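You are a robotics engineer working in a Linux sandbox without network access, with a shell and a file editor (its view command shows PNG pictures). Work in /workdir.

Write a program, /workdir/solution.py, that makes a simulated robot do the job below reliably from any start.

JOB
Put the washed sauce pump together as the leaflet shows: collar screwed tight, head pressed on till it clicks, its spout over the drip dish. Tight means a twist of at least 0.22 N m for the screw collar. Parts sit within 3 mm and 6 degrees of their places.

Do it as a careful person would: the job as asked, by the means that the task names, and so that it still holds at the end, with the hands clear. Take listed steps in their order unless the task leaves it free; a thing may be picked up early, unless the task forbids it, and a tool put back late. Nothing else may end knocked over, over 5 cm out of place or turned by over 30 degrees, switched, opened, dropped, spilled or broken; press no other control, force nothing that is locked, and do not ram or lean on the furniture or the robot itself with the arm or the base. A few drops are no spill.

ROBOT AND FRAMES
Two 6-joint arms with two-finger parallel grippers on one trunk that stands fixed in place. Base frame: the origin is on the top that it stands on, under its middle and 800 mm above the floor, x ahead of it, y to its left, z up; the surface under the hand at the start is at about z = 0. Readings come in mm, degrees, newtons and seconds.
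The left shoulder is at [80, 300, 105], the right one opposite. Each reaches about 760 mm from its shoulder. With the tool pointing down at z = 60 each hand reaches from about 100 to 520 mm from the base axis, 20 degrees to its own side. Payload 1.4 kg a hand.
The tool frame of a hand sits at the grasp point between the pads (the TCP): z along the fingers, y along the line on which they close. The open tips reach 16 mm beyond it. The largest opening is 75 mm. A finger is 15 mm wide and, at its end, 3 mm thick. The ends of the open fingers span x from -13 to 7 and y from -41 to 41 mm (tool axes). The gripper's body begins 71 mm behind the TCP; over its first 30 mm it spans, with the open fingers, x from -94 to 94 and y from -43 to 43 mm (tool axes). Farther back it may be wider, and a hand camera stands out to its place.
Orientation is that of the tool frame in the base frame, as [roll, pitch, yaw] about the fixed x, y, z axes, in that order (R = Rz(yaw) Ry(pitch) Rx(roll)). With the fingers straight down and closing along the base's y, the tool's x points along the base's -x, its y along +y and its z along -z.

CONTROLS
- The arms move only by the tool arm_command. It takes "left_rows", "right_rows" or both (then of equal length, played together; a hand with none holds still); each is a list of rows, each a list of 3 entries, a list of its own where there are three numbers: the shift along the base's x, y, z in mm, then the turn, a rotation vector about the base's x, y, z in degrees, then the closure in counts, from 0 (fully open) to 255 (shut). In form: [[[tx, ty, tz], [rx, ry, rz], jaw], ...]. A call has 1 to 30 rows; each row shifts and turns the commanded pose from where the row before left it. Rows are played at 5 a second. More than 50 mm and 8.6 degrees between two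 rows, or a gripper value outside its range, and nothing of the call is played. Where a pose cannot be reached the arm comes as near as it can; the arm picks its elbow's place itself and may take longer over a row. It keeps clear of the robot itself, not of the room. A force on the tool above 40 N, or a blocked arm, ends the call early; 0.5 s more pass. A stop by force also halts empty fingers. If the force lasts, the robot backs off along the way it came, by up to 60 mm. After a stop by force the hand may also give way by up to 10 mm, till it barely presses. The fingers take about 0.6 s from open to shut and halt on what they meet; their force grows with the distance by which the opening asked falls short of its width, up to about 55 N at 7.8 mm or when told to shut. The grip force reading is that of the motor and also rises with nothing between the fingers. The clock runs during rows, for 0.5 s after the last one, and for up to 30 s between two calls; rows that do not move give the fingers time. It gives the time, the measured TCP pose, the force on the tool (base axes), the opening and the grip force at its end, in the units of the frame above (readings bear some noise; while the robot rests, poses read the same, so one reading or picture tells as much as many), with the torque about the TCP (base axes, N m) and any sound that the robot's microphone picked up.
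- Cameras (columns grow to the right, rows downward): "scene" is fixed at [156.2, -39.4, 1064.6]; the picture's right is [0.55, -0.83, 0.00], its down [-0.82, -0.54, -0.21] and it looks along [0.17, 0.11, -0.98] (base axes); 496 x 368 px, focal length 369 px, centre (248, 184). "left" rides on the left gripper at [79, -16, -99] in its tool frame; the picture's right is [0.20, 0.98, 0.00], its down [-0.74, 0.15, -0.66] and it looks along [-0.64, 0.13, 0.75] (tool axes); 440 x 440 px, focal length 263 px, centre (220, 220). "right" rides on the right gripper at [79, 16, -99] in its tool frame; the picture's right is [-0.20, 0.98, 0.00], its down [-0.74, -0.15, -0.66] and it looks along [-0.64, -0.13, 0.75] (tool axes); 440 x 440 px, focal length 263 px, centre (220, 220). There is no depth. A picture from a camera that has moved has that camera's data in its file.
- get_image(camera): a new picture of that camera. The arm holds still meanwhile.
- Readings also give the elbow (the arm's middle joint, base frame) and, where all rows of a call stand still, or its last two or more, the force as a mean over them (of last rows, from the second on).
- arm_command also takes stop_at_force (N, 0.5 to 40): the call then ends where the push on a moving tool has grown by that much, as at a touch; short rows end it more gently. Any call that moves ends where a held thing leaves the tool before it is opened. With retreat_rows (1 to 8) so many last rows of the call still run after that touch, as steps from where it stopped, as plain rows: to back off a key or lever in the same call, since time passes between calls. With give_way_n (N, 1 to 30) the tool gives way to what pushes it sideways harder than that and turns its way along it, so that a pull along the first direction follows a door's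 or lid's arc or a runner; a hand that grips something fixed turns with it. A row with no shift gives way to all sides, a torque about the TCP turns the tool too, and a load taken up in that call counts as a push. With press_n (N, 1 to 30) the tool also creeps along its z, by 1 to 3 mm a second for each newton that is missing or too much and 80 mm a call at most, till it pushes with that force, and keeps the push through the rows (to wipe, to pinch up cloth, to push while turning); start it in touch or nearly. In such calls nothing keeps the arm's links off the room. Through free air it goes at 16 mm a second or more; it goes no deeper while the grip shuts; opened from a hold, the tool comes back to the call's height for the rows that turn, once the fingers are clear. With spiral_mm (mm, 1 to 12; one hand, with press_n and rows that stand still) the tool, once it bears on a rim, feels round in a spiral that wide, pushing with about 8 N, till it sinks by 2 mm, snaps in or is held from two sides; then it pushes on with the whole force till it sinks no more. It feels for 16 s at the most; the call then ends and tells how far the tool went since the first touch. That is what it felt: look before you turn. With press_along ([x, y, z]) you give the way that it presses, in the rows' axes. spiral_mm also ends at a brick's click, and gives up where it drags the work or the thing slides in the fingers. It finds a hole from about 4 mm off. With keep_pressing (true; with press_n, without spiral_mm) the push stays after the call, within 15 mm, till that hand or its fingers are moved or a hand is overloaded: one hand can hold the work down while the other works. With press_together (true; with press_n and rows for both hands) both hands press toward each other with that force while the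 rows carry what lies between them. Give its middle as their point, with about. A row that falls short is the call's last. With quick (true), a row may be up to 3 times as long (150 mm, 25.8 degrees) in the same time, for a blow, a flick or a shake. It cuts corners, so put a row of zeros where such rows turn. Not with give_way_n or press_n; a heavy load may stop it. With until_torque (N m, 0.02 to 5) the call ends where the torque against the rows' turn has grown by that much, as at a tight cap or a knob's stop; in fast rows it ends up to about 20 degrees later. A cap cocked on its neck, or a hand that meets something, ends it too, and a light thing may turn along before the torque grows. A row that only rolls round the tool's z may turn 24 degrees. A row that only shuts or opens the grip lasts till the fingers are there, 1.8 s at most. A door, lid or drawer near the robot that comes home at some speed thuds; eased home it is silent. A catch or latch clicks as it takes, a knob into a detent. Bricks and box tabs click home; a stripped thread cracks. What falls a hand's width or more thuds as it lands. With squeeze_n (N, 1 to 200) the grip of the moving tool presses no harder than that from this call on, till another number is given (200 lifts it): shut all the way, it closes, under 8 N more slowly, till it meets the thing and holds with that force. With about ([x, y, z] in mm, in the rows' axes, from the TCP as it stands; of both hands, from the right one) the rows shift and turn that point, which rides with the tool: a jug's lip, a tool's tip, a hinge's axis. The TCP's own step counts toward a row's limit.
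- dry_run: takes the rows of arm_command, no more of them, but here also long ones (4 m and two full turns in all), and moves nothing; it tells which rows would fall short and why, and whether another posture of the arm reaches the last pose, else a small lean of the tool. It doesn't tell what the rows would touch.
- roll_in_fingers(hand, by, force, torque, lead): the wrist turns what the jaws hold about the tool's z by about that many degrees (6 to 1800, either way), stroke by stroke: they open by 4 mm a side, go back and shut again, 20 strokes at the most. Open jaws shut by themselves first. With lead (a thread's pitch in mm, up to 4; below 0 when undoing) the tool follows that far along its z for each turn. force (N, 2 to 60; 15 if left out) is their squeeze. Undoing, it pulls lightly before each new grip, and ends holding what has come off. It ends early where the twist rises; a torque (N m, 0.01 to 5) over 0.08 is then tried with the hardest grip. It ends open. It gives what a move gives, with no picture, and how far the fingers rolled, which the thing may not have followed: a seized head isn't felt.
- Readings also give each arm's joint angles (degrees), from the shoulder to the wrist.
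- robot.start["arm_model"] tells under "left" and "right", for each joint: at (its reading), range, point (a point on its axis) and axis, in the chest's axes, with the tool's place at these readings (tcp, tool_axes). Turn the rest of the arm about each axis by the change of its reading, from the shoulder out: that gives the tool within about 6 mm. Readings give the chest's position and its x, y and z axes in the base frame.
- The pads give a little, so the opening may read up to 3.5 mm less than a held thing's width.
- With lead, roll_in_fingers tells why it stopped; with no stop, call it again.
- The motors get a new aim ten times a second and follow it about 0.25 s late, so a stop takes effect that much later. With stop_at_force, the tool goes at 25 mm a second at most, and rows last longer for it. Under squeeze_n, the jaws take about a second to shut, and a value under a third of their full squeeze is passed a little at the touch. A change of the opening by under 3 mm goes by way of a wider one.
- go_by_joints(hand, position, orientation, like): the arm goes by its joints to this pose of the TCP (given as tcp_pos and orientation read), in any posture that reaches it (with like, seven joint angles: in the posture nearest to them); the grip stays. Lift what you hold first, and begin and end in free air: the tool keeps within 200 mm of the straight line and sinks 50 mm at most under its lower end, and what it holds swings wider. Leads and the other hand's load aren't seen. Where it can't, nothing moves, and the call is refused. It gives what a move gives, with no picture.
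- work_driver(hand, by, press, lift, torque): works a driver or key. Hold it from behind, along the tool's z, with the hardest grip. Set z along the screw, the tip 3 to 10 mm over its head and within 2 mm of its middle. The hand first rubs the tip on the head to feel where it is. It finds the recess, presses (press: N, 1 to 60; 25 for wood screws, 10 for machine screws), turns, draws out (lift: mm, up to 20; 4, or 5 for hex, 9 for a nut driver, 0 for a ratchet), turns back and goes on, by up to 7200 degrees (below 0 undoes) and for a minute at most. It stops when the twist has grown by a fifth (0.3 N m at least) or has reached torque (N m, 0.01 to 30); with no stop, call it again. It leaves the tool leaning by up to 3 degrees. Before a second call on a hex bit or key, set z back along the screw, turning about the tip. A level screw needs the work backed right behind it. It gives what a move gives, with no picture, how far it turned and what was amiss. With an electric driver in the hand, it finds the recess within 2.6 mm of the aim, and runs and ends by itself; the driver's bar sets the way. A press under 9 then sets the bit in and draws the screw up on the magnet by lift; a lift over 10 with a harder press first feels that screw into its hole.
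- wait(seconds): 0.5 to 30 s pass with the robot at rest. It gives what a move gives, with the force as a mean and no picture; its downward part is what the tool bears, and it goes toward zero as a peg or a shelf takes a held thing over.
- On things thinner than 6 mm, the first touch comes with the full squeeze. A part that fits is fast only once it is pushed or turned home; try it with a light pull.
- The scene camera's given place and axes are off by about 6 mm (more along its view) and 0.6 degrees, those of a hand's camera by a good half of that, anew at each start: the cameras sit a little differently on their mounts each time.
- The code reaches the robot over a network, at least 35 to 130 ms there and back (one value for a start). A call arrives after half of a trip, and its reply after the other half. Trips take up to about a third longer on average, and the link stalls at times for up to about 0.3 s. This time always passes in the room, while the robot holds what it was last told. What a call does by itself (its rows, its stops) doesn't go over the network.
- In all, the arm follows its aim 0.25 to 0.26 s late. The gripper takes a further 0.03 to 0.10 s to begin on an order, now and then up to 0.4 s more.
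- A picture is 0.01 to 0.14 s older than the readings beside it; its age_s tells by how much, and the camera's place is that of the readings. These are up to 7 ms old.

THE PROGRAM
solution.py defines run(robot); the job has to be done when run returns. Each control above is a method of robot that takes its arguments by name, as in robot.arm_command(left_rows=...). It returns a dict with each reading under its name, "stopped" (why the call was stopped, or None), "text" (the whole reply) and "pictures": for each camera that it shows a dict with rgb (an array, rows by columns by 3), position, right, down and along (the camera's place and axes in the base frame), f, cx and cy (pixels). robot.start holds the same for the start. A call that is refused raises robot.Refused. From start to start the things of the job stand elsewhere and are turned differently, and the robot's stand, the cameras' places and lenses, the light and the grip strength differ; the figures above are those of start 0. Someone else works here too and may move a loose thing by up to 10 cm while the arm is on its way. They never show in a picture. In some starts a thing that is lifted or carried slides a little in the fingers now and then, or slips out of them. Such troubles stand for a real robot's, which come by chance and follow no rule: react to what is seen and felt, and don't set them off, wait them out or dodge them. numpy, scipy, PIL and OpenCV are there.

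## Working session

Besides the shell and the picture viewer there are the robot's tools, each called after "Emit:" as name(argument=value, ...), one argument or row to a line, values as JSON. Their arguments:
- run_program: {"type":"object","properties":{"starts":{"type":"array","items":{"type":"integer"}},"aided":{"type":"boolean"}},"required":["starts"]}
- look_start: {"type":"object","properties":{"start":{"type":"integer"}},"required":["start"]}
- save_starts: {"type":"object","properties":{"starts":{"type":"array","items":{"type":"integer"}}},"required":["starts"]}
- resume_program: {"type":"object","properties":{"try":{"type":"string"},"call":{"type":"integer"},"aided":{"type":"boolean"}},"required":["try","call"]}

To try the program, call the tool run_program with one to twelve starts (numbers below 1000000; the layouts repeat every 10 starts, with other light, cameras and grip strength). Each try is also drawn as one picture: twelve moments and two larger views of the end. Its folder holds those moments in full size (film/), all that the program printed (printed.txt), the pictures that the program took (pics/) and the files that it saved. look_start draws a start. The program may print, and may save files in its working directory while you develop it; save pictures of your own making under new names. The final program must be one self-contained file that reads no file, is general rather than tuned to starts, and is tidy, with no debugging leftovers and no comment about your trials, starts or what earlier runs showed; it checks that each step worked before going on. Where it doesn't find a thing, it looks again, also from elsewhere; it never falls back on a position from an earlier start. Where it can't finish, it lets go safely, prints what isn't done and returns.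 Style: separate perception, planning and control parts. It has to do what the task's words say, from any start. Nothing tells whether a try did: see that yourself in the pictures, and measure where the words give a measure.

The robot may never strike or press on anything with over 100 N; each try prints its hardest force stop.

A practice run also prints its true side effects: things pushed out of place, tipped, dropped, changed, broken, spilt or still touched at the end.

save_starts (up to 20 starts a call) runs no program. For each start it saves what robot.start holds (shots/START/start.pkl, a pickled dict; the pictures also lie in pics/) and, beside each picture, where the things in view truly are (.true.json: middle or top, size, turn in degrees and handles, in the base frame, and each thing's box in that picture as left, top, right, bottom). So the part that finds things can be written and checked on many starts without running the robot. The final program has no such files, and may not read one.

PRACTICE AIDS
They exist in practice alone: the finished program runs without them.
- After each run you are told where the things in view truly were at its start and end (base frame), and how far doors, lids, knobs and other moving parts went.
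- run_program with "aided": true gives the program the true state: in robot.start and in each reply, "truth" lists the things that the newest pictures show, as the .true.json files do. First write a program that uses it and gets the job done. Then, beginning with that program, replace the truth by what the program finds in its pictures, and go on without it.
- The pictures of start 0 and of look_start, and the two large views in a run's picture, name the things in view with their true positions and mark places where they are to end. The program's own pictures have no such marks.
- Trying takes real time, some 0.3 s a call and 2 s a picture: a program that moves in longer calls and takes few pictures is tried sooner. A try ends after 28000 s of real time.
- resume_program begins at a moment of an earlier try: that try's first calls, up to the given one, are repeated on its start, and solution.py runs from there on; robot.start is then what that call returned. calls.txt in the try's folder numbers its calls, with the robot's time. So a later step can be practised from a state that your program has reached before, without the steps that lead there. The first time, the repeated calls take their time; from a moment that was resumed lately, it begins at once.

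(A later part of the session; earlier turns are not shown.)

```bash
        self.belief.loosen(hold.name, spread((1.5, 1.5, 1), (2, 2, 3)), SHAPES[hold.name].middle)
        self.look(hold.hand)

    def fit(self, name):
        """Gets one part onto its seat, by way of a stopover if need be."""
        for _ in range(4):
            if self.seated(name):
                if name in self.belief.value:
                    self.belief.attach(name, PARTS[name].base)
                self.grasps_tried = []
                return
            spot = None
            if self.hold is None:
                grasp, spot = plan_transfer(self.belief, name, self.grasps_tried)
                self.grasps_tried.append(grasp)
                self.take(name, grasp)
                self.lift(self.hold, LIFT)
                self.watch(self.hold, grasp.hand)
            if spot is None:
                self.insert(self.hold)
            else:
                self.set_down(self.hold, spot)
                self.grasps_tried.pop()
        raise Trouble(f"the {name} does not sit right")

    # ---------------------------------------------------------------------- collar and head

    def screw_collar(self):
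        """Turns the collar down stroke by stroke till it withstands the twist."""
        belief, arms, grip = self.belief, self.arms, PARTS["collar"].grips[0]
        hand, lean, first, last = plan_strokes(belief, grip)

        def tool(heading, sunk=0.0):
            axis = belief.pose("lid") @ Pose((0, 0, belief.value["collar"].p[2] - sunk))
            R = tool_axes(heading, lean)
            return axis @ Pose(grip.height * UP - R @ (grip.pad_x, 0, grip.bite), R)

        def arc(a, b, sunk=0.0):
            return np.array([belief.readings_for(hand, tool(a + t * (b - a), sunk))
                             for t in eased(abs(b - a) / rad(7.5))])

        def heading():
            local = belief.pose("lid").R.T @ belief.pose(hand).R[:, 1]
            return last + wrap(np.arctan2(-local[0], local[1]) - last)

        arms.park(other_hand(hand))
        arms.travel(hand, belief.readings_for(hand, backed(tool(first), BACK_OFF)), FULL_OPENING)
        self.look(hand, STAND_NUDGE)
        arms.steer(hand, tool(first))
        for _ in range(int(rad(2000) / (first - last))):
            arms.jaws(hand, grip.width + 6, 0, 0)
            if abs(belief.gaps[hand] - grip.width + 2) > 4:
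                raise Lost("collar")
            arms.play(hand, belief.readings_for(hand, tool(first, 6))[None])
            resists = arms.turn(hand, arc(first, last, 6), 0.3)
            belief.loosen("stand", spread(0.5, (0.2, 0.2, 1)))
            belief.loosen("collar", spread((0.3, 0.3, 1), (0.5, 0.5, 0)))
            self.look(hand, nudge("stand", 6, 0.5, 0.5, 15))
            if resists and belief.value["collar"].p[2] > COLLAR_TIGHT_Z + 4:
                arms.turn(hand, arc(heading(), first, 3), 0.5)
            elif resists and self.tighten(hand, heading):
                arms.let_go(hand)
                return
            arms.jaws(hand, grip.width, FULL_OPENING, FULL_OPENING)
            arms.settle(hand, arc(heading(), first))
        raise Trouble("the collar does not screw down")

    def tighten(self, hand, heading):
        """Twists the collar harder than it must be. Tells whether it withstands that, as measured."""
        axis, middle, tight = self.belief.pose("lid").axis, self.belief.pose("collar")(12 * UP), False
        for _ in range(8):
            before = heading()
            self.arms.bear(hand, middle, -2 * axis, -COLLAR_TWIST * axis)
            tight = before - heading() < rad(1) and -self.arms.exerted(hand, middle)[1] @ axis > COLLAR_TWIST_READ
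            if tight:
                break
        self.arms.bear(hand, middle)
        return tight

    def press_head(self, hold, cameras):
        """Presses harder and harder along the stem till the head clicks."""
        arms, axis = self.arms, hold.seat_pose().axis
        arms.sounds = ""
        for force in (5, 10, 14, 17, 20, 23, 26):
            if "snap" not in arms.sounds:
                arms.bear(hold.hand, self.belief.pose("head")(15 * UP), -force * axis)
        arms.bear(hold.hand, self.belief.pose("head")(15 * UP))
        self.watch(hold, *cameras)
        if "snap" not in arms.sounds and hold.offset().p[2] > HEAD_CATCH / 3:
            raise Trouble("the head does not click")

    def aim_spout(self):
        """Turns the head on its stem till the spout is over the dish."""
        belief, part = self.belief, PARTS["head"]
        for _ in range(3):
            if abs(seat_error(belief, "head")[2]) < rad(3):
                return
            grasp, _ = plan_transfer(belief, "head", self.grasps_tried)
            self.take("head", grasp)
            hold = self.hold
            hold.base, hold.seat = part.base, Pose(belief.pose(part.base).local(belief.pose("head").p))
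            for _ in range(2):
                self.arms.steer(hold.hand, hold.tool_at(0))
                self.watch(hold, hold.hand)
            self.release(hold)
            self.expect_seated(hold)
            if not self.look(hold.hand, {**STAND_NUDGE, **nudge("head", 1, 1, 1, 6)})["head"]:
                raise Lost("head")
        raise Trouble("the spout does not stay over the dish")

    # ---------------------------------------------------------------------- the whole

    def recover(self, trouble):
        """Gets back to a state from which the step can be tried anew."""
        belief, hold = self.belief, self.hold
        if hold is not None and not hold.gripped():
            trouble = self.note_slip(hold)
        elif hold is not None and hold.name == "head" and "snap" in self.arms.sounds and hold.base:
            self.release(hold)
        elif hold is not None:
            hold.mishaps += 1
            with suppress(NoWay):
                self.lift(hold, 10)
            if isinstance(trouble, NoWay) or hold.mishaps > 1:
                self.set_down(hold, plan_rest(belief, hold.name, hold.hand, hold.grip))
        elif "board" in belief.value:
            with suppress(NoWay):
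                self.arms.let_go(self.arms.last_moved)
        if isinstance(trouble, Lost) and trouble.name in belief.value:
            if belief.root(trouble.name) != "stand" or not self.inspect(trouble.name):
                self.search(trouble.name)

    def note_slip(self, hold):
        """A part has left the fingers: it is on its seat if it fell right above that, else somewhere below."""
        above_seat = hold.base is not None and norm(hold.offset().p[:2]) < 6
        self.belief.attach(hold.name, hold.base if above_seat else None)
        self.hold = None
        if above_seat:
            self.expect_seated(hold)
        self.arms.jaws(hold.hand, hold.grip.width)
        with suppress(NoWay):
            self.arms.let_go(hold.hand)
        return Lost(hold.name)

    def persist(self, step, *arguments):
        """Does a step, and recovers and tries anew after each mishap."""
        trouble = None
        for _ in range(7):
            try:
                if trouble is not None:
                    self.recover(trouble)
                return step(*arguments)
            except GiveUp:
                raise
            except Trouble as mishap:
                trouble = mishap
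        raise trouble

    def finish(self):
        """Puts down whatever is still held and gets the hands clear."""
        hold = self.hold
        with suppress(Trouble):
            if hold is not None and hold.gripped():
                self.lift(hold, 10)
                self.set_down(hold, plan_rest(self.belief, hold.name, hold.hand, hold.grip))
        for hand in (self.arms.last_moved, other_hand(self.arms.last_moved)):
            with suppress(Trouble):
                if self.arms.opening[hand] == 0:
                    self.arms.let_go(hand)
            with suppress(Trouble):
                self.arms.park(hand)

    def run(self):
        steps = [("find the parts", self.survey)]
        for name in PARTS:
            steps.append((f"fit the {name}", self.fit, name))
            steps += [("screw the collar tight", self.screw_collar)] * (name == "collar")
        steps.append(("turn the spout over the dish", self.aim_spout))
        try:
            self.begin()
            while steps:
                self.persist(*steps[0][1:])
                steps.pop(0)
        except Trouble as trouble:
            print(f"Stopped: {trouble}. Not done: {', '.join(step[0] for step in steps)}.")
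        if "board" in self.belief.value:
            self.finish()


def run(robot):
    Job(robot).run()
E
python3 - <<'E'
import sys;sys.path.insert(0,'/workdir/dev')
from ed import *
sub('40_belief.py','''    def arm_moved(self, hand, q):''','''    def clasp(self, name, hand, point, squared):
        """The pads have centred a point of the thing between them, and laid the `squared` axes of it parallel."""
        self.attach(name, hand)
        self.loosen(name, spread((0.6, 3, 0.4), (3, 1, 3) if squared else 1), point)
        held, J = self.value[name], np.zeros((6, len(self.P)))
        J[:, self.slot[name]] = carry_twist(held.R @ point)
        self.measure(J[1], -held(point)[1], [0.35])
        for axis in squared:
            direction = self.value[name].R[:, axis]
            self.measure(np.cross(direction, (0, 1, 0)) @ J[3:], -direction[1], [rad(0.7)])

    def arm_moved(self, hand, q):''')
sub('60_plan.py','''    `flat` tells that the pads square the part up; `across` limits the headings by their cosine.''','''    The pads lay the part's axes named in `squares` parallel to them; `across` limits the headings by their cosine.''',
'    flat: bool = True','    squares: tuple = (2,)',
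'''(Grip(68.7, 19.5, 7, 1, across=(0, 0.01)), Grip(68.7, 19.5, 10, across=(0, 0.01)),
                  Grip(48.5, 19.5, 7, 1, across=(0.999, 1)))),''','''(Grip(68.7, 19.5, 7, 1, (1, 2), (0, 0.01)), Grip(68.7, 19.5, 10, 0, (1, 2), (0, 0.01)),
                  Grip(48.5, 19.5, 7, 1, (0, 2), (0.999, 1)))),''',', False',', ()',
'''def plan_view(belief, hand, target, prefer, keep_off=(), sees_past=()):
    """Readings at which the hand's camera sees `target`. `prefer` rates the directions to look from."""
    random, count, room = np.random.default_rng(2), 30000, Room(belief, hand)
''','''def plan_view(belief, hand, name, target, prefer, keep_off=()):
    """Readings at which the hand's camera sees a thing at `target`. `prefer` rates the directions to look from."""
    random, count, room = np.random.default_rng(2), 30000, Room(belief, hand)
    screens = [(shape, at) for shape, at, _ in belief.blockers(hand, name)
               if shape.distance(at.local(target)) > 3 and norm(at.p - belief.pose(hand).p) > 1]
''','in sees_past)','in screens)')
sub('70_control.py','''    def exerted(''','''    def turn(self, hand, postures, torque):
        """Plays postures that turn something. Tells whether it came to resist with that torque (N m)."""
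        try:
            self.play(hand, postures, until_torque=torque)
        except Stopped as stop:
            if "torque" not in str(stop):
                raise
            return True
        return False

    def exerted(''')
cut('50_find.py','        belief, missing = self.belief, []','        for picture in self.replay(self.pictures):\n            belief.look(picture)\n        return missing','''        belief, missing = self.belief, []
        former = {name: belief.value.pop(name) for name in names if name in belief.value}
        for name in names:
            rating, pose = locate(self.views(), belief.pose("board"), name, tiles)
            if rating < PLAUSIBLE:
                missing.append(name)
                continue
            belief.put(name, pose, np.zeros((6, 6)))
            belief.loosen(name, 0.15 * resting_doubt(belief.pose("board"), name, pose), SHAPES[name].middle)
''')
sub('50_find.py','''            belief.look(picture)
        return missing''','''            belief.look(picture)
        belief.value.update({name: former[name] for name in missing if name in former})
        return missing''','''"""Puts the things into the belief. Gives the names of those that do not show."""''','''"""Puts the things into the belief anew. Gives the names of those that do not show; they stay as they were."""''')
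sub('wrap.py',"'watch', 'run', 'clasp', 'confirm')","'watch', 'run', 'confirm', 'free_hands', 'seated', 'persist', 'expect_seated')","'plan_view'","'plan_view', 'plan_rest'","say('END cpu', time.process_time())","say('END cpu', time.process_time(), 'MB', __import__('resource').getrusage(0).ru_maxrss // 1024)",
"    Belief.look, Arms.play = look, play","""    bear0, follow0 = Arms.bear, Belief.follow
    def bear(A, hand, point, *a):
        bear0(A, hand, point, *a); say('bear', *[fmt(x, 2) for x in a], '=>', *[fmt(x, 2) for x in A.exerted(hand, point)])
    def follow(B, pic, name, upset):
        v = B.value[name]; follow0(B, pic, name, upset)
        if B.value[name] is not v: t = B.value[name].twist_from(v); say('UPSET', name, fmt(t[:3]), fmt(np.degrees(t[3:])))
    Belief.look, Arms.play, Arms.bear, Belief.follow = look, play, bear, follow""",
"    for n in ('plan_transfer'","    Dev.hook()\n    for n in ('plan_transfer'","job = None\n","job = None; hook = lambda: 0\n")
s=open('fake.py').read();i=s.index('_chk=Job');j=s.index('overlay=lambda')
s=s[:i]+'''_exp=Job.expect_seated
def _check(j,h): j.belief.value[h.name]=Pose(h.seat.p.copy(),h.seat.R);_exp(j,h)
Job.expect_seated=_check
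_turn=Arms.turn
def turn(A,*a):
    _turn(A,*a);c=A.belief.value['collar'];c.p[2]=max(18,c.p[2]-3);return c.p[2]==18
Arms.turn=turn
def bear(A,*a): A.sounds+='snap'*(Dev.job.hold is not None)
Arms.bear=bear;Arms.exerted=lambda *a:(np.zeros(3),-UP)
'''+s[j:]
s=s.replace("                s.r[h+'_finger_gap']=round(g,1)","                s.r[h+'_finger_gap']=round(g,1)")
open('fake.py','w').write(s)
E
python3 -c "
from lib import *
for h in HANDS: print(np.degrees(PARKED[h]),wrist_reach(h,PARKED[h]))"; time sh fakeall.sh
```

```text
[  3.22 -31.92  -9.71  69.67  -2.84   1.51] 89.00726039991856
[-31.11 -27.7    2.18  74.06   7.41  -8.3 ] 141.5501855331273
0 t 451 pics 107 calls 250 cpu 39|2 t 479 pics 112 calls 266 cpu 51|4 t 438 pics 107 calls 251 cpu 37|6 t 433 pics 107 calls 249 cpu 60|r/solution.py", line 2329, in g|    try: r = f(*a, **k)|             ~^^^^^^^^^|  File "/workdir/dev/fake.py", line 33, in _locate|    p=pickle.load(open('/workdir/dev/found_start%d.pkl'%(s%10),'rb'))[name]|      ~~~~~~~~~~~~~~~~~~~~~~~~~~~~~~~~~~~~~~~~~~~~~~~~~~~~~~~~~~~~~~~^^^^^^|KeyError: 'head'||8 t 80 pics 19 calls 41 cpu 2|1 t 480 pics 112 calls 265 cpu 71|3 t 460 pics 112 calls 265 cpu 48|Stopped: neither hand can take the dish to its place. Not done: fit the dish, fit the lid, fit the barrel, fit the ball, fit the spring, fit the piston, fit the collar, screw the collar tight, fit the head, turn the spout over the dish.|5 t 99 pics 19 calls 50 cpu 47|7 t 471 pics 112 calls 265 cpu 37|9 t 467 pics 112 calls 267 cpu 44|
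0 dish [L m13.8 -30] !! NoWay the R camera has no view of that NOOBS lid [L m11.0 -43] barrel [R m11.3 -70] ball [R m13.7 -24] spring [L m14.3 -43] piston [R m14.9 -30] collar [R m13.5 -30] head [L m14.0 -50]
1 dish [L m14.9 -10 SPOT] [R m14.1 -30] lid [L m14.5 -30] barrel [R m14.8 -36] ball [R m13.7 -24] spring [L m15.4 -30] piston [R m15.5 -30] collar [L m14.4 -30] !! NoWay the R camera has no view of that NOOBS head [R m11.6 -50]
2 dish [L m15.4 -10 SPOT] [R m14.4 -30] lid [L m13.7 -43] barrel [R m13.2 -50] ball [R m13.8 -24] spring [R m15.8 -24] piston [R m14.9 -36] collar [R m14.1 -30] head [R m12.5 -50]
3 dish [L m17.0 -10 SPOT] [R m14.4 -30] lid [L m14.3 -30] barrel [R m14.3 -43] ball [R m14.2 -24] spring [R m15.4 -30] piston [L m14.7 -43] collar [R m14.3 -30] head [R m14.0 -50]
4 dish [L m13.6 -24] lid [L m14.2 -36] barrel [R m14.3 -43] ball [L m12.9 -36] spring [R m15.6 -24] piston [L m14.7 -43] collar [R m14.1 -30] head [L m13.3 -43]
5 dish !! Trouble neither hand can take the dish to its place !! Trouble neither hand can take the dish to its place dish !! Trouble neither hand can take the dish to its place !! Trouble neither hand can take the dish to its place dish !! Trouble neither hand can take the dish to its place !! Trouble neither hand can take the dish to its place dish !! Trouble neither hand can take the dish to its place !! Trouble neither hand can take the dish to its place dish !! Trouble neither hand can take the dish to its place !! Trouble neither hand can take the dish to its place dish !! Trouble neither hand can take the dish to its place !! Trouble neither hand can take the dish to its place dish !! Trouble neither hand can take the dish to its place !! Trouble neither hand can take the dish to its place
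6 dish [L m-0.1 -17] !! NoWay the R camera has no view of that NOOBS lid [R m14.5 -30] barrel [R m14.8 -36] ball [L m8.8 -43] spring [R m15.6 -24] piston [R m15.2 -36] collar [R m14.0 -30] head [R m15.1 -36]
7 dish [L m16.3 -10 SPOT] [L m14.4 -30] lid [R m14.2 -36] barrel [R m14.8 -36] ball [R m13.9 -24] spring [R m15.8 -24] piston [L m13.0 -60] collar [R m14.5 -30] head [R m12.8 -50]
8 !! KeyError 'head' !! KeyError 'head'
9 dish [L m15.5 -10 SPOT] [R m13.6 -30] lid [L m14.5 -30] barrel [R m14.8 -36] ball [L m11.5 -30] spring [R m15.4 -30] piston [R m15.2 -36] collar [L m13.8 -36] !! NoWay the R camera has no view of that NOOBS head [R m14.7 -43]
real	4m13.374s
user	6m55.707s
sys	0m21.154s
```

```bash
cd /workdir; ls dev dev/src; wc -l dev/src/*.py; ls runs
```

```text
dev:
b1.py
ba.py
build.sh
crops.py
cu.py
d1.py
data.py
ed.py
edge0.py
err.py
err2.py
exp1.py
exp2.py
exp3.py
exp4.py
exp5.py
exp6.py
exp7.py
exp_base.py
fake.py
fakeall.sh
fing.py
found_old
found_start0.pkl
found_start1.pkl
found_start10.pkl
found_start16.pkl
found_start2.pkl
found_start3.pkl
found_start4.pkl
found_start5.pkl
found_start6.pkl
found_start7.pkl
found_start8.pkl
found_start9.pkl
h1.py
h2.py
k0.py
kin.py
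lib.py
mk.sh
mont.py
ortho.py
ov.py
p1.py
pf.py
pl.py
q1.py
ref_start0.pkl
ref_start1.pkl
ref_start10.pkl
ref_start16.pkl
ref_start2.pkl
ref_start3.pkl
ref_start4.pkl
ref_start5.pkl
ref_start6.pkl
ref_start7.pkl
ref_start8.pkl
ref_start9.pkl
s1.py
s2.py
s3.py
s4.py
src
src_010
stiff.py
sv.py
t.py
t.sh
t_cal.py
t_ekf.py
t_find.py
t_plan.py
t_ref.py
tab.py
tp.py
tune.py
tune2.py
util.py
v
wrap.py

dev/src:
10_base.py
20_shapes.py
30_picture.py
40_belief.py
50_find.py
60_plan.py
70_control.py
80_job.py
   207 dev/src/10_base.py
   256 dev/src/20_shapes.py
   214 dev/src/30_picture.py
   228 dev/src/40_belief.py
   252 dev/src/50_find.py
   430 dev/src/60_plan.py
   162 dev/src/70_control.py
   523 dev/src/80_job.py
  2272 total
002_start1
003_start8
004_start15
004_start3
004_start8
005_start8
006_start15
006_start3
007_start1
007_start2
007_start3
007_start4
007_start5
007_start7
007_start8
007_start9
008_start8
009_start0
009_start1
009_start10
009_start16
009_start2
009_start3
009_start4
009_start5
009_start6
009_start7
009_start8
009_start9
010_start20
010_start21
010_start22
010_start23
010_start24
010_start25
010_start26
010_start27
010_start28
010_start29
011_start3
```

```bash
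cd /workdir/dev; cat src/10_base.py src/20_shapes.py
```

```text
"""Puts the sauce pump together: dish, lid, barrel, ball, spring, piston, collar, head.

Lengths are in mm and angles in radians, unless a name or a comment says degrees.
"""
import copy
from contextlib import suppress
from dataclasses import dataclass
from functools import cached_property, lru_cache

import cv2
import numpy as np
from scipy.interpolate import interp1d
from scipy.sparse.csgraph import dijkstra
from scipy.spatial import ConvexHull
from scipy.spatial.distance import cdist
from scipy.spatial.transform import Rotation

cv2.setNumThreads(1)
rad, norm = np.radians, np.linalg.norm
UP = np.array([0.0, 0.0, 1.0])
HANDS = ("left", "right")


class Trouble(Exception):
    """A step did not work out."""


# =====================================================================================
# Geometry
# =====================================================================================

def spin(axis, angle):
    """Rotation matrices about the x (0), y (1) or z (2) axis."""
    angle = np.asarray(angle, float)
    i, j = (axis + 1) % 3, (axis + 2) % 3
    R = np.zeros(angle.shape + (3, 3))
    R[..., axis, axis] = 1
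    R[..., i, i] = R[..., j, j] = np.cos(angle)
    R[..., j, i] = np.sin(angle)
    R[..., i, j] = -R[..., j, i]
    return R


def exp(vector):
    return Rotation.from_rotvec(vector).as_matrix()


def log(R):
    return Rotation.from_matrix(R).as_rotvec()


def unit(v):
    return v / np.maximum(norm(v, axis=-1, keepdims=True), 1e-9)


def skew(v):
    return np.array([[0, -v[2], v[1]], [v[2], 0, -v[0]], [-v[1], v[0], 0]])


def wrap(angle, period=2 * np.pi):
    return (angle + period / 2) % period - period / 2


def swing(a, b):
    """The shortest rotation that takes direction a to direction b."""
    axis = np.cross(a, b)
    return exp(unit(axis) * np.arctan2(norm(axis), a @ b))


class Pose:
    """A rigid motion, or an array of them."""

    def __init__(self, p=(0, 0, 0), R=np.eye(3)):
        self.p, self.R = np.asarray(p, float), np.asarray(R, float)

    def __matmul__(self, other):
        return Pose(self.p + (self.R @ other.p[..., None])[..., 0], self.R @ other.R)

    def __getitem__(self, i):
        return Pose(self.p[i], self.R[i])

    def __call__(self, points):
        points = np.asarray(points, float)
        return points @ np.swapaxes(self.R, -1, -2) + (self.p[..., None, :] if points.ndim > 1 else self.p)

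    def local(self, points):
        return (points - self.p) @ self.R

    def inv(self):
        back = np.swapaxes(self.R, -1, -2)
        return Pose(-(back @ self.p[..., None])[..., 0], back)

    def moved(self, shift):
        return Pose(self.p + shift, self.R)

    def nudged(self, twist):
        return Pose(self.p + twist[:3], exp(twist[3:]) @ self.R)

    def twist_from(self, other):
        return np.r_[self.p - other.p, log(self.R @ other.R.T)]

    @property
    def axis(self):
        return self.R[..., 2]

    @property
    def yaw(self):
        return np.arctan2(self.R[1, 0], self.R[0, 0])


def standing(x, y, z, yaw=0.0):
    return Pose((x, y, z), spin(2, yaw))


def carry_twist(arm):
    """Turns a twist about one point into the same twist about a point `arm` away."""
    A = np.eye(6)
    A[:3, 3:] = -skew(arm)
    return A


def spread(shift, turn_degrees):
    """Covariance of a pose, from standard deviations along and about the axes."""
    return np.diag(np.r_[np.ones(3) * shift, np.ones(3) * rad(turn_degrees)] ** 2)


# =====================================================================================
# The arms: joints count from an upright upper arm, right-handed about z, y, y, y, z, x
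# =====================================================================================

ARM_BASE = {"left": np.array([60.0, 300, 105]), "right": np.array([60.0, -300, 105])}
JOINT_AXES = (2, 1, 1, 1, 2, 0)
LINKS = np.array([[20, 0, 0], [0, 0, 264], [245, 0, 60], [74, 0, 0], [0, 0, 0], [166.25, 0, -44]])
JOINT_LOW = rad([-148, -88, -66, -88, -88, -118])
JOINT_HIGH = rad([148, 118, 85, 88, 88, 118])
FULL_OPENING = 75.0


def camera_mount(hand):
    side = 1 if hand == "left" else -1
    right, along = unit(np.array([[0.203 * side, 0.979, 0], [-0.642, 0.133 * side, 0.755]]))
    down = unit(np.cross(along, right))
    return Pose((79, -16 * side, -99), np.c_[np.cross(down, along), down, along])


MOUNT = {hand: camera_mount(hand) for hand in HANDS}


def chain(hand, q, links=LINKS):
    """The joints' points and axes, and the pose of the tool."""
    q = np.asarray(q)
    p, R = np.broadcast_to(ARM_BASE[hand], q.shape[:-1] + (3,)), np.eye(3)
    points, axes = [], []
    for j, axis in enumerate(JOINT_AXES):
        R = R @ spin(axis, q[..., j])
        points.append(p)
        axes.append(R[..., axis])
        p = p + R @ links[j]
    return np.stack(points, -2), np.stack(axes, -2), Pose(p, R @ spin(1, np.pi / 2))


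def forward(hand, q):
    return chain(hand, q)[2]


def inverse(hand, tool):
    """Joint angles for tool poses, and their room to the nearest limit (below 0: out of reach)."""
    wrist = tool.p - tool.R @ np.array([-LINKS[5, 2], 0, LINKS[5, 0]]) - ARM_BASE[hand]
    turn = np.arctan2(wrist[..., 1], wrist[..., 0])
    M = spin(2, -turn) @ tool.R @ spin(1, -np.pi / 2)
    pitch = np.arctan2(-M[..., 2, 0], M[..., 0, 0])
    out = np.hypot(wrist[..., 0], wrist[..., 1]) - LINKS[0, 0] - LINKS[3, 0] * np.cos(pitch)
    up = wrist[..., 2] + LINKS[3, 0] * np.sin(pitch)
    upper, fore = LINKS[1, 2], norm(LINKS[2])
    bend = np.arccos(np.clip((out ** 2 + up ** 2 - upper ** 2 - fore ** 2) / (2 * upper * fore), -1, 1))
    shoulder = np.arctan2(out, up) - np.arctan2(fore * np.sin(bend), upper + fore * np.cos(bend))
    elbow = bend - np.arctan2(LINKS[2, 0], LINKS[2, 2])
    q = np.stack([turn, shoulder, elbow, pitch - shoulder - elbow, np.arcsin(np.clip(M[..., 1, 0], -1, 1)),
                  np.arctan2(-M[..., 1, 2], M[..., 1, 1])], -1)
    return q, np.minimum(q - JOINT_LOW, JOINT_HIGH - q).min(-1)


def wrist_reach(hand, q):
    """How far the wrist stands out from the arm's upright axis. Near 0, a small move may swing the whole arm."""
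    wrist = chain(hand, q)[0][..., 4, :] - ARM_BASE[hand]
    return wrist[..., 0] * np.cos(q[..., 0]) + wrist[..., 1] * np.sin(q[..., 0])


def gravity_torques(points, axes, tool):
    """What the arm's own weight asks of each joint, in N m."""
    centres = np.array([(points[1] + points[2]) / 2, (points[2] + points[3]) / 2, (points[3] + points[4]) / 2,
                        points[4], points[4] + 75 * tool.axis])
    weights = np.array([14.4, 9.6, 4.6, 3.9, 6.9])
    moments = [weights[max(j - 1, 0):] @ (centres[max(j - 1, 0):] - points[j]) for j in range(6)]
    return (np.cross(moments, -UP) * axes).sum(1) / 1000


def tool_axes(heading, lean):
    """Fingers down, the camera behind them as seen along `heading`; a lean below 0 lowers the camera."""
    return spin(2, heading) @ spin(1, np.pi + np.asarray(lean))


def read_joints(reply, hand):
    """Joint angles from the tool's pose, which is read more finely than they are."""
    R = Rotation.from_euler("xyz", reply[hand + "_orientation"], degrees=True).as_matrix()
    return inverse(hand, Pose(reply[hand + "_tcp_pos"], R))[0]



# =====================================================================================
# Models of the things: edges that show in pictures, and solids that hide and collide
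# =====================================================================================

class Block:
    """The convex solid around some corners."""

    def __init__(self, corners):
        planes = np.unique(ConvexHull(corners).equations.round(6), axis=0)
        self.normals, self.offsets = planes[:, :3], planes[:, 3]
        corners = np.array(corners, float)
        self.cloud = np.unique((corners[:, None] + corners).reshape(-1, 3) / 2, axis=0)

    def distance(self, points):
        return (points @ self.normals.T + self.offsets).max(-1)

    def crossing(self, points, rays, margin):
        """Where rays from the points enter and leave the solid, in ray lengths."""
        rate = rays @ self.normals.T
        rate = np.where(np.abs(rate) < 1e-9, 1e-9, rate)
        t = (margin - points @ self.normals.T - self.offsets) / rate
        return np.where(rate < 0, t, -np.inf).max(-1), np.where(rate > 0, t, np.inf).min(-1)


class Drum:
    """An upright cylinder."""

    def __init__(self, radius, low, high, at):
        self.radius, self.low, self.high, self.at = radius, low, high, np.asarray(at, float)
        rim = radius * spin(2, rad(np.arange(0, 360, 30)))[:, :, 0] + (*at, 0)
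        self.cloud = np.vstack([rim + z * UP for z in np.linspace(low, high, 2 + int((high - low) / 30))])

    def distance(self, points):
        side = norm(points[..., :2] - self.at, axis=-1) - self.radius
        end = np.maximum(self.low - points[..., 2], points[..., 2] - self.high)
        return np.where((side > 0) & (end > 0), np.hypot(side, end), np.maximum(side, end))

    def crossing(self, points, rays, margin):
        rays = np.where(np.abs(rays) < 1e-9, 1e-9, rays)
        out = points[:, :2] - self.at
        a, b = (rays[:, :2] ** 2).sum(1), (out * rays[:, :2]).sum(1)
        root = np.sqrt(np.maximum(b * b - a * ((out ** 2).sum(1) - (self.radius + margin) ** 2), 0))
        ends = (np.array([[self.low - margin], [self.high + margin]]) - points[:, 2]) / rays[:, 2]
        return np.maximum((-b - root) / a, ends.min(0)), np.minimum((root - b) / a, ends.max(0))


class Shape:
    """A thing in its own frame, whose origin is the middle of its underside.

    An edge is its points, its directions, and whether the picture is brighter to its left.
    """

    def __init__(self):
        self.edges, self.tubes, self.bulges, self.wires, self.solids = [], [], [], [], []

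    def line(self, a, b, step=3.0, bright_left=False):
        a, b = np.array(a, float), np.array(b, float)
        count = max(2, round(norm(b - a) / step))
        self.edges.append((a + np.outer((np.arange(count) + 0.5) / count, b - a), np.tile(unit(b - a), (count, 1)),
                           bright_left))
        return self

    def rectangle(self, width, depth, z, at=(0, 0), trim=0.0, step=4.0, bright=None):
        """`bright` may name the side, "inside" or "outside", that is the brighter."""
        corners = [np.array([at[0] + x * width / 2, at[1] + y * depth / 2, z])
                   for x, y in ((1, 1), (-1, 1), (-1, -1), (1, -1))][::-1 if bright == "outside" else 1]
        for a, b in zip(corners, corners[1:] + corners[:1]):
            self.line(a + trim * unit(b - a), b - trim * unit(b - a), step, bright is not None)
        return self

    def ring(self, radius, z, at=(0, 0)):
        turns = spin(2, np.linspace(0, 2 * np.pi, int(np.clip(2.4 * radius, 16, 48)), endpoint=False))
        self.edges.append((radius * turns[:, :, 0] + (*at, z), turns[:, :, 1], False))
        return self

    def tube(self, a, b, radius, bright=False):
        self.tubes.append((np.array(a, float), np.array(b, float), radius, bright))
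        return self

    def wire(self, path, radius):
        self.wires.append((path, unit(np.gradient(path, axis=0)), radius))
        return self

    def bulge(self, *profile, core=(0, 0)):
        """A convex body whose skin lies, by (radius, height) pairs, round an axis or a rectangular core."""
        ring = spin(2, rad(np.arange(5, 360, 10)))[:, :, 0]
        self.bulges.append(np.vstack([radius * ring + np.sign(ring) * (*core, 0) + z * UP for radius, z in profile]))
        if not any(core):
            self.solids.append(Block(np.vstack([0.97 * radius * ring[::3] + z * UP for radius, z in profile])))
        return self

    def box(self, width, depth, low, high, at=(0, 0), chamfer=0.0):
        self.solids.append(Block([(at[0] + x * (width / 2 - cut), at[1] + y * (depth / 2 - chamfer + cut), z)
                                  for x in (1, -1) for y in (1, -1) for z in (low, high) for cut in {0, chamfer}]))
        return self

    def drum(self, radius, low, high, at=(0, 0)):
        self.solids.append(Drum(radius, low, high, at))
        return self

    def column(self, radius, low, high):
        return self.drum(radius, low, high).tube(low * UP, high * UP, radius)

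    def pipe(self, a, b, radius):
        across = 0.65 * radius * np.array([(1, 1, 0), (1, -1, 0), (-1, 1, 0), (-1, -1, 0)])
        across = across @ swing(UP, unit(np.subtract(b, a))).T
        self.solids.append(Block(np.vstack([a + across, b + across])))
        return self.tube(a, b, radius)

    def outline(self, eye):
        """Points on the edges as seen from `eye`, their directions, their edges, and which are bright to the left."""
        edges = [(points, along, bright and unit(eye - points[0])[2] > 0.5) for points, along, bright in self.edges]
        for a, b, radius, bright in self.tubes:
            along, count = unit(b - a), max(2, int(norm(b - a) / 2.5))
            out = eye - a - along * ((eye - a) @ along)
            near, middle = radius / norm(out), a + np.outer((np.arange(count) + 0.5) / count, b - a)
            for s in (1, -1) * int(near < 1):
                side = near * unit(out) + s * np.sqrt(1 - near ** 2) * np.cross(along, unit(out))
                edges.append((middle + radius * side, np.tile(s * along, (count, 1)), bright))
        for path, along, radius in self.wires:
            apart = np.abs(np.subtract.outer(range(len(path)), range(len(path)))) > 2
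            for s in (1, -1):
                points = path + s * radius * unit(np.cross(along, eye - path))
                crossed = cdist(unit(points - eye), unit(path - eye)) * norm(eye - path.mean(0)) < 2 * radius
                clear = ~(crossed & apart).any(1)
                edges.append((points[clear], along[clear], False))
        for skin in self.bulges:
            view = (skin - eye) @ swing(UP, unit(skin.mean(0) - eye))
            rim = ConvexHull(view[:, :2] / view[:, 2:]).vertices
            rim = np.r_[rim, rim[0]]
            way = np.cumsum(norm(np.diff(view[rim, :2], axis=0, prepend=view[rim[:1], :2]), axis=1))
            points = interp1d(way, skin[rim], axis=0)(np.linspace(0, way[-1], int(12 + way[-1] / 4), endpoint=False))
            edges.append((points, unit(np.roll(points, -1, 0) - np.roll(points, 1, 0)), False))
        points, tangents, bright = zip(*edges)
        owner = np.repeat(np.arange(len(edges)), list(map(len, points)))
        return np.vstack(points), np.vstack(tangents), owner, np.array(bright)[owner]

    def hides(self, points, eye, margin):
        hidden = np.zeros(len(points), bool)
        for solid in self.solids:
            enter, leave = solid.crossing(points, eye - points, margin)
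            hidden |= (leave > np.maximum(enter, 0)) & (enter < 1)
        return hidden

    def distance(self, points):
        return np.min([solid.distance(points) for solid in self.solids], 0)

    @cached_property
    def cloud(self):
        return np.vstack([solid.cloud for solid in self.solids])

    @cached_property
    def middle(self):
        return (self.cloud.min(0) + self.cloud.max(0)) / 2

    @cached_property
    def extent(self):
        return norm(self.cloud - self.middle, axis=1).max()


CLOTH_Z, BOARD_Z, BOARD_SIZE, HEAD_PEG = 48.0, 54.0, 250.0, (-98, -22, 16)
PAN_AT, PAN_TOP, POCKET_AT, PLATE_TOP = (0, 32.0), 100.0, (0, -52.4), 14.5
LABEL = np.array([(-40.2, -14, 42.3), (40.2, -14, 42.3), (40.2, -14, 80), (-40.2, -14, 80)])
LID_PLATE, NECK_TOP = 12.7, 29.0
BARREL_LENGTH, FLANGE, STEM_TOP, HEAD_MOUTH = 88.0, 3.0, 74.5, 4.6


def plate_shape():
    shape = Shape().box(BOARD_SIZE, BOARD_SIZE, 0, 6)
    return shape.rectangle(BOARD_SIZE, BOARD_SIZE, 6, step=7).rectangle(BOARD_SIZE, BOARD_SIZE, 0, step=9)


def board_shape():
    shape = plate_shape()
    shape.rectangle(41, 41, 36, (92, 85)).ring(14.2, 36, (92, 85)).box(41, 41, 6, 36, (92, 85))
    shape.drum(6, 6, 12, (35, -25)).drum(7, 6, 9, (90, -25)).box(8, 22, 6, 20, (-60, -22))
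    return shape.drum(11, 6, 15, HEAD_PEG[:2]).drum(4, 15, 24, HEAD_PEG[:2])


def stand_shape():
    shape = Shape().rectangle(111.7, 92, PAN_TOP, PAN_AT, 4, bright="inside")
    shape.rectangle(103.9, 84.2, PAN_TOP, PAN_AT, 2, bright="outside")
    shape.box(111.7, 92, 0, PAN_TOP, PAN_AT, 4).box(124, 167, 0, PLATE_TOP)
    shape.rectangle(124, 167, PLATE_TOP, trim=8, step=6).rectangle(72, 50, PLATE_TOP, POCKET_AT, 3)
    for a, b in zip(LABEL, np.roll(LABEL, 1, 0)):
        shape.line(a, b)
    for x in (-51.85, 51.85):
        for y in (PAN_AT[1] - 42, PAN_AT[1] + 42):
            shape.tube((x, y, PLATE_TOP), (x, y, PAN_TOP), 4)
    return shape


def coil_shape(phase):
    """The spring's wire, which shows from near by."""
    windings = np.linspace(0, 7, 170)
    heights = np.interp(windings, (0, 0.8, 6.2, 7), (0.6, 1.1, 38.9, 39.4))
    return Shape().wire(8.4 * spin(2, phase + 2 * np.pi * windings)[:, :, 0] + np.outer(heights, UP), 0.8)


def dish_shape():
    shape = Shape().box(67.6, 47.8, 2, 19, chamfer=5.5)
    shape.bulge((4.6, 0), (7.7, 3.3), (8, 20), (7.7, 20.7), (7, 21), core=(26.2, 16.4))
    for s in (1, -1):
        shape.tube((-26, 23.3 * s, 20), (26, 23.3 * s, 20), 0.85, bright=True)
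        shape.tube((33.2 * s, -16, 20), (33.2 * s, 16, 20), 0.85, bright=True)
    return shape


BOARD_PLATE = plate_shape()
SHAPES = {
    "board": board_shape(),
    "stand": stand_shape(),
    "dish": dish_shape(),
    "lid": Shape().rectangle(116, 96, LID_PLATE).box(116, 96, LID_PLATE - 3, LID_PLATE).box(102, 82, 0, LID_PLATE)
    .ring(19.4, NECK_TOP).ring(13.8, NECK_TOP).column(19.4, LID_PLATE, NECK_TOP),
    "barrel": Shape().ring(18.65, BARREL_LENGTH).ring(10.15, BARREL_LENGTH)
    .drum(18.65, BARREL_LENGTH - FLANGE, BARREL_LENGTH).drum(12, 0, 8).column(13.65, 8, BARREL_LENGTH - FLANGE),
    "ball": Shape().bulge(*[(7.05 * np.cos(a), 7 + 7.05 * np.sin(a)) for a in rad(np.arange(-80, 90, 20))]),
    "spring": Shape().ring(9.3, 39).ring(9.3, 1).column(9.3, 0, 39),
    "piston": Shape().bulge((4.85, 13), (4.85, STEM_TOP - 1.2), (4.1, STEM_TOP))
    .column(9.5, 0, 13).ring(9.5, 13).ring(9.5, 0),
    "collar": Shape().ring(26.15, 19.6).ring(5.7, 19.6).ring(26.15, 0).column(26.15, 0, 19.6),
    "head": Shape().bulge((13.8, 16.9), (18.2, 21.5), (19.5, 27.9), (18.6, 30), (11, 32.3), (3, 33))
    .column(13.8, HEAD_MOUTH, 16.9).ring(13.8, HEAD_MOUTH)
    .pipe((0, -17, 21), (0, -64.6, 21), 4.85).pipe((0, -70.1, 18.3), (0, -81.9, 5.4), 4.85),
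}

CLOSE_UPS = {"spring": [coil_shape(phase) for phase in rad(np.arange(0, 360, 30))]}
LYING = {name: Pose((-length / 2, 0, height), spin(1, rad(90 - slope))) for name, length, height, slope in
         (("barrel", 88, 13.4, 3.4), ("spring", 40, 9.2, 0), ("piston", 75, 10.3, -4.1))}


def finger_outline(gap):
    """The edges of both fingers, in the tool's frame."""
    corners = np.array([(-53, 1.7, -42), (-10.4, 0, 13.7), (7.3, 0, 18.6), (6.3, 2.9, 14.6), (7.3, 6.7, -11.5),
                        (8.4, 23.5, -55)]) + (0, gap / 2, 0)
    shape = Shape()
    for side in (1, -1):
        ends = corners[0 if gap > 40 else 2:] * (1, side, 1)
        for a, b in zip(ends, ends[1:]):
            shape.line(a + 0.15 * (b - a), a + 0.85 * (b - a), 2.0)
    return shape


@lru_cache(maxsize=None)
def gripper_shape(gap):
    """The bulk of the gripper and its camera, in the tool's frame."""
    shape = Shape().box(110, gap + 50, -100, -56, (-40, 0)).drum(36, -210, -100, (-44, 0))
    levels = [(18, 5, 7.3, 1), (14, -10.4, 7.3, 3), (-11.5, -30, 7.5, 6.7), (-56, -63, 8.4, 23.5)]
    for side in (1, -1):
        for piece in (levels[:3], levels[2:]):
            shape.solids.append(Block([(x, side * (gap / 2 + y), z) for z, far, near, thick in piece
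                                       for x in (far, near) for y in (0, thick)]))
    return shape
```

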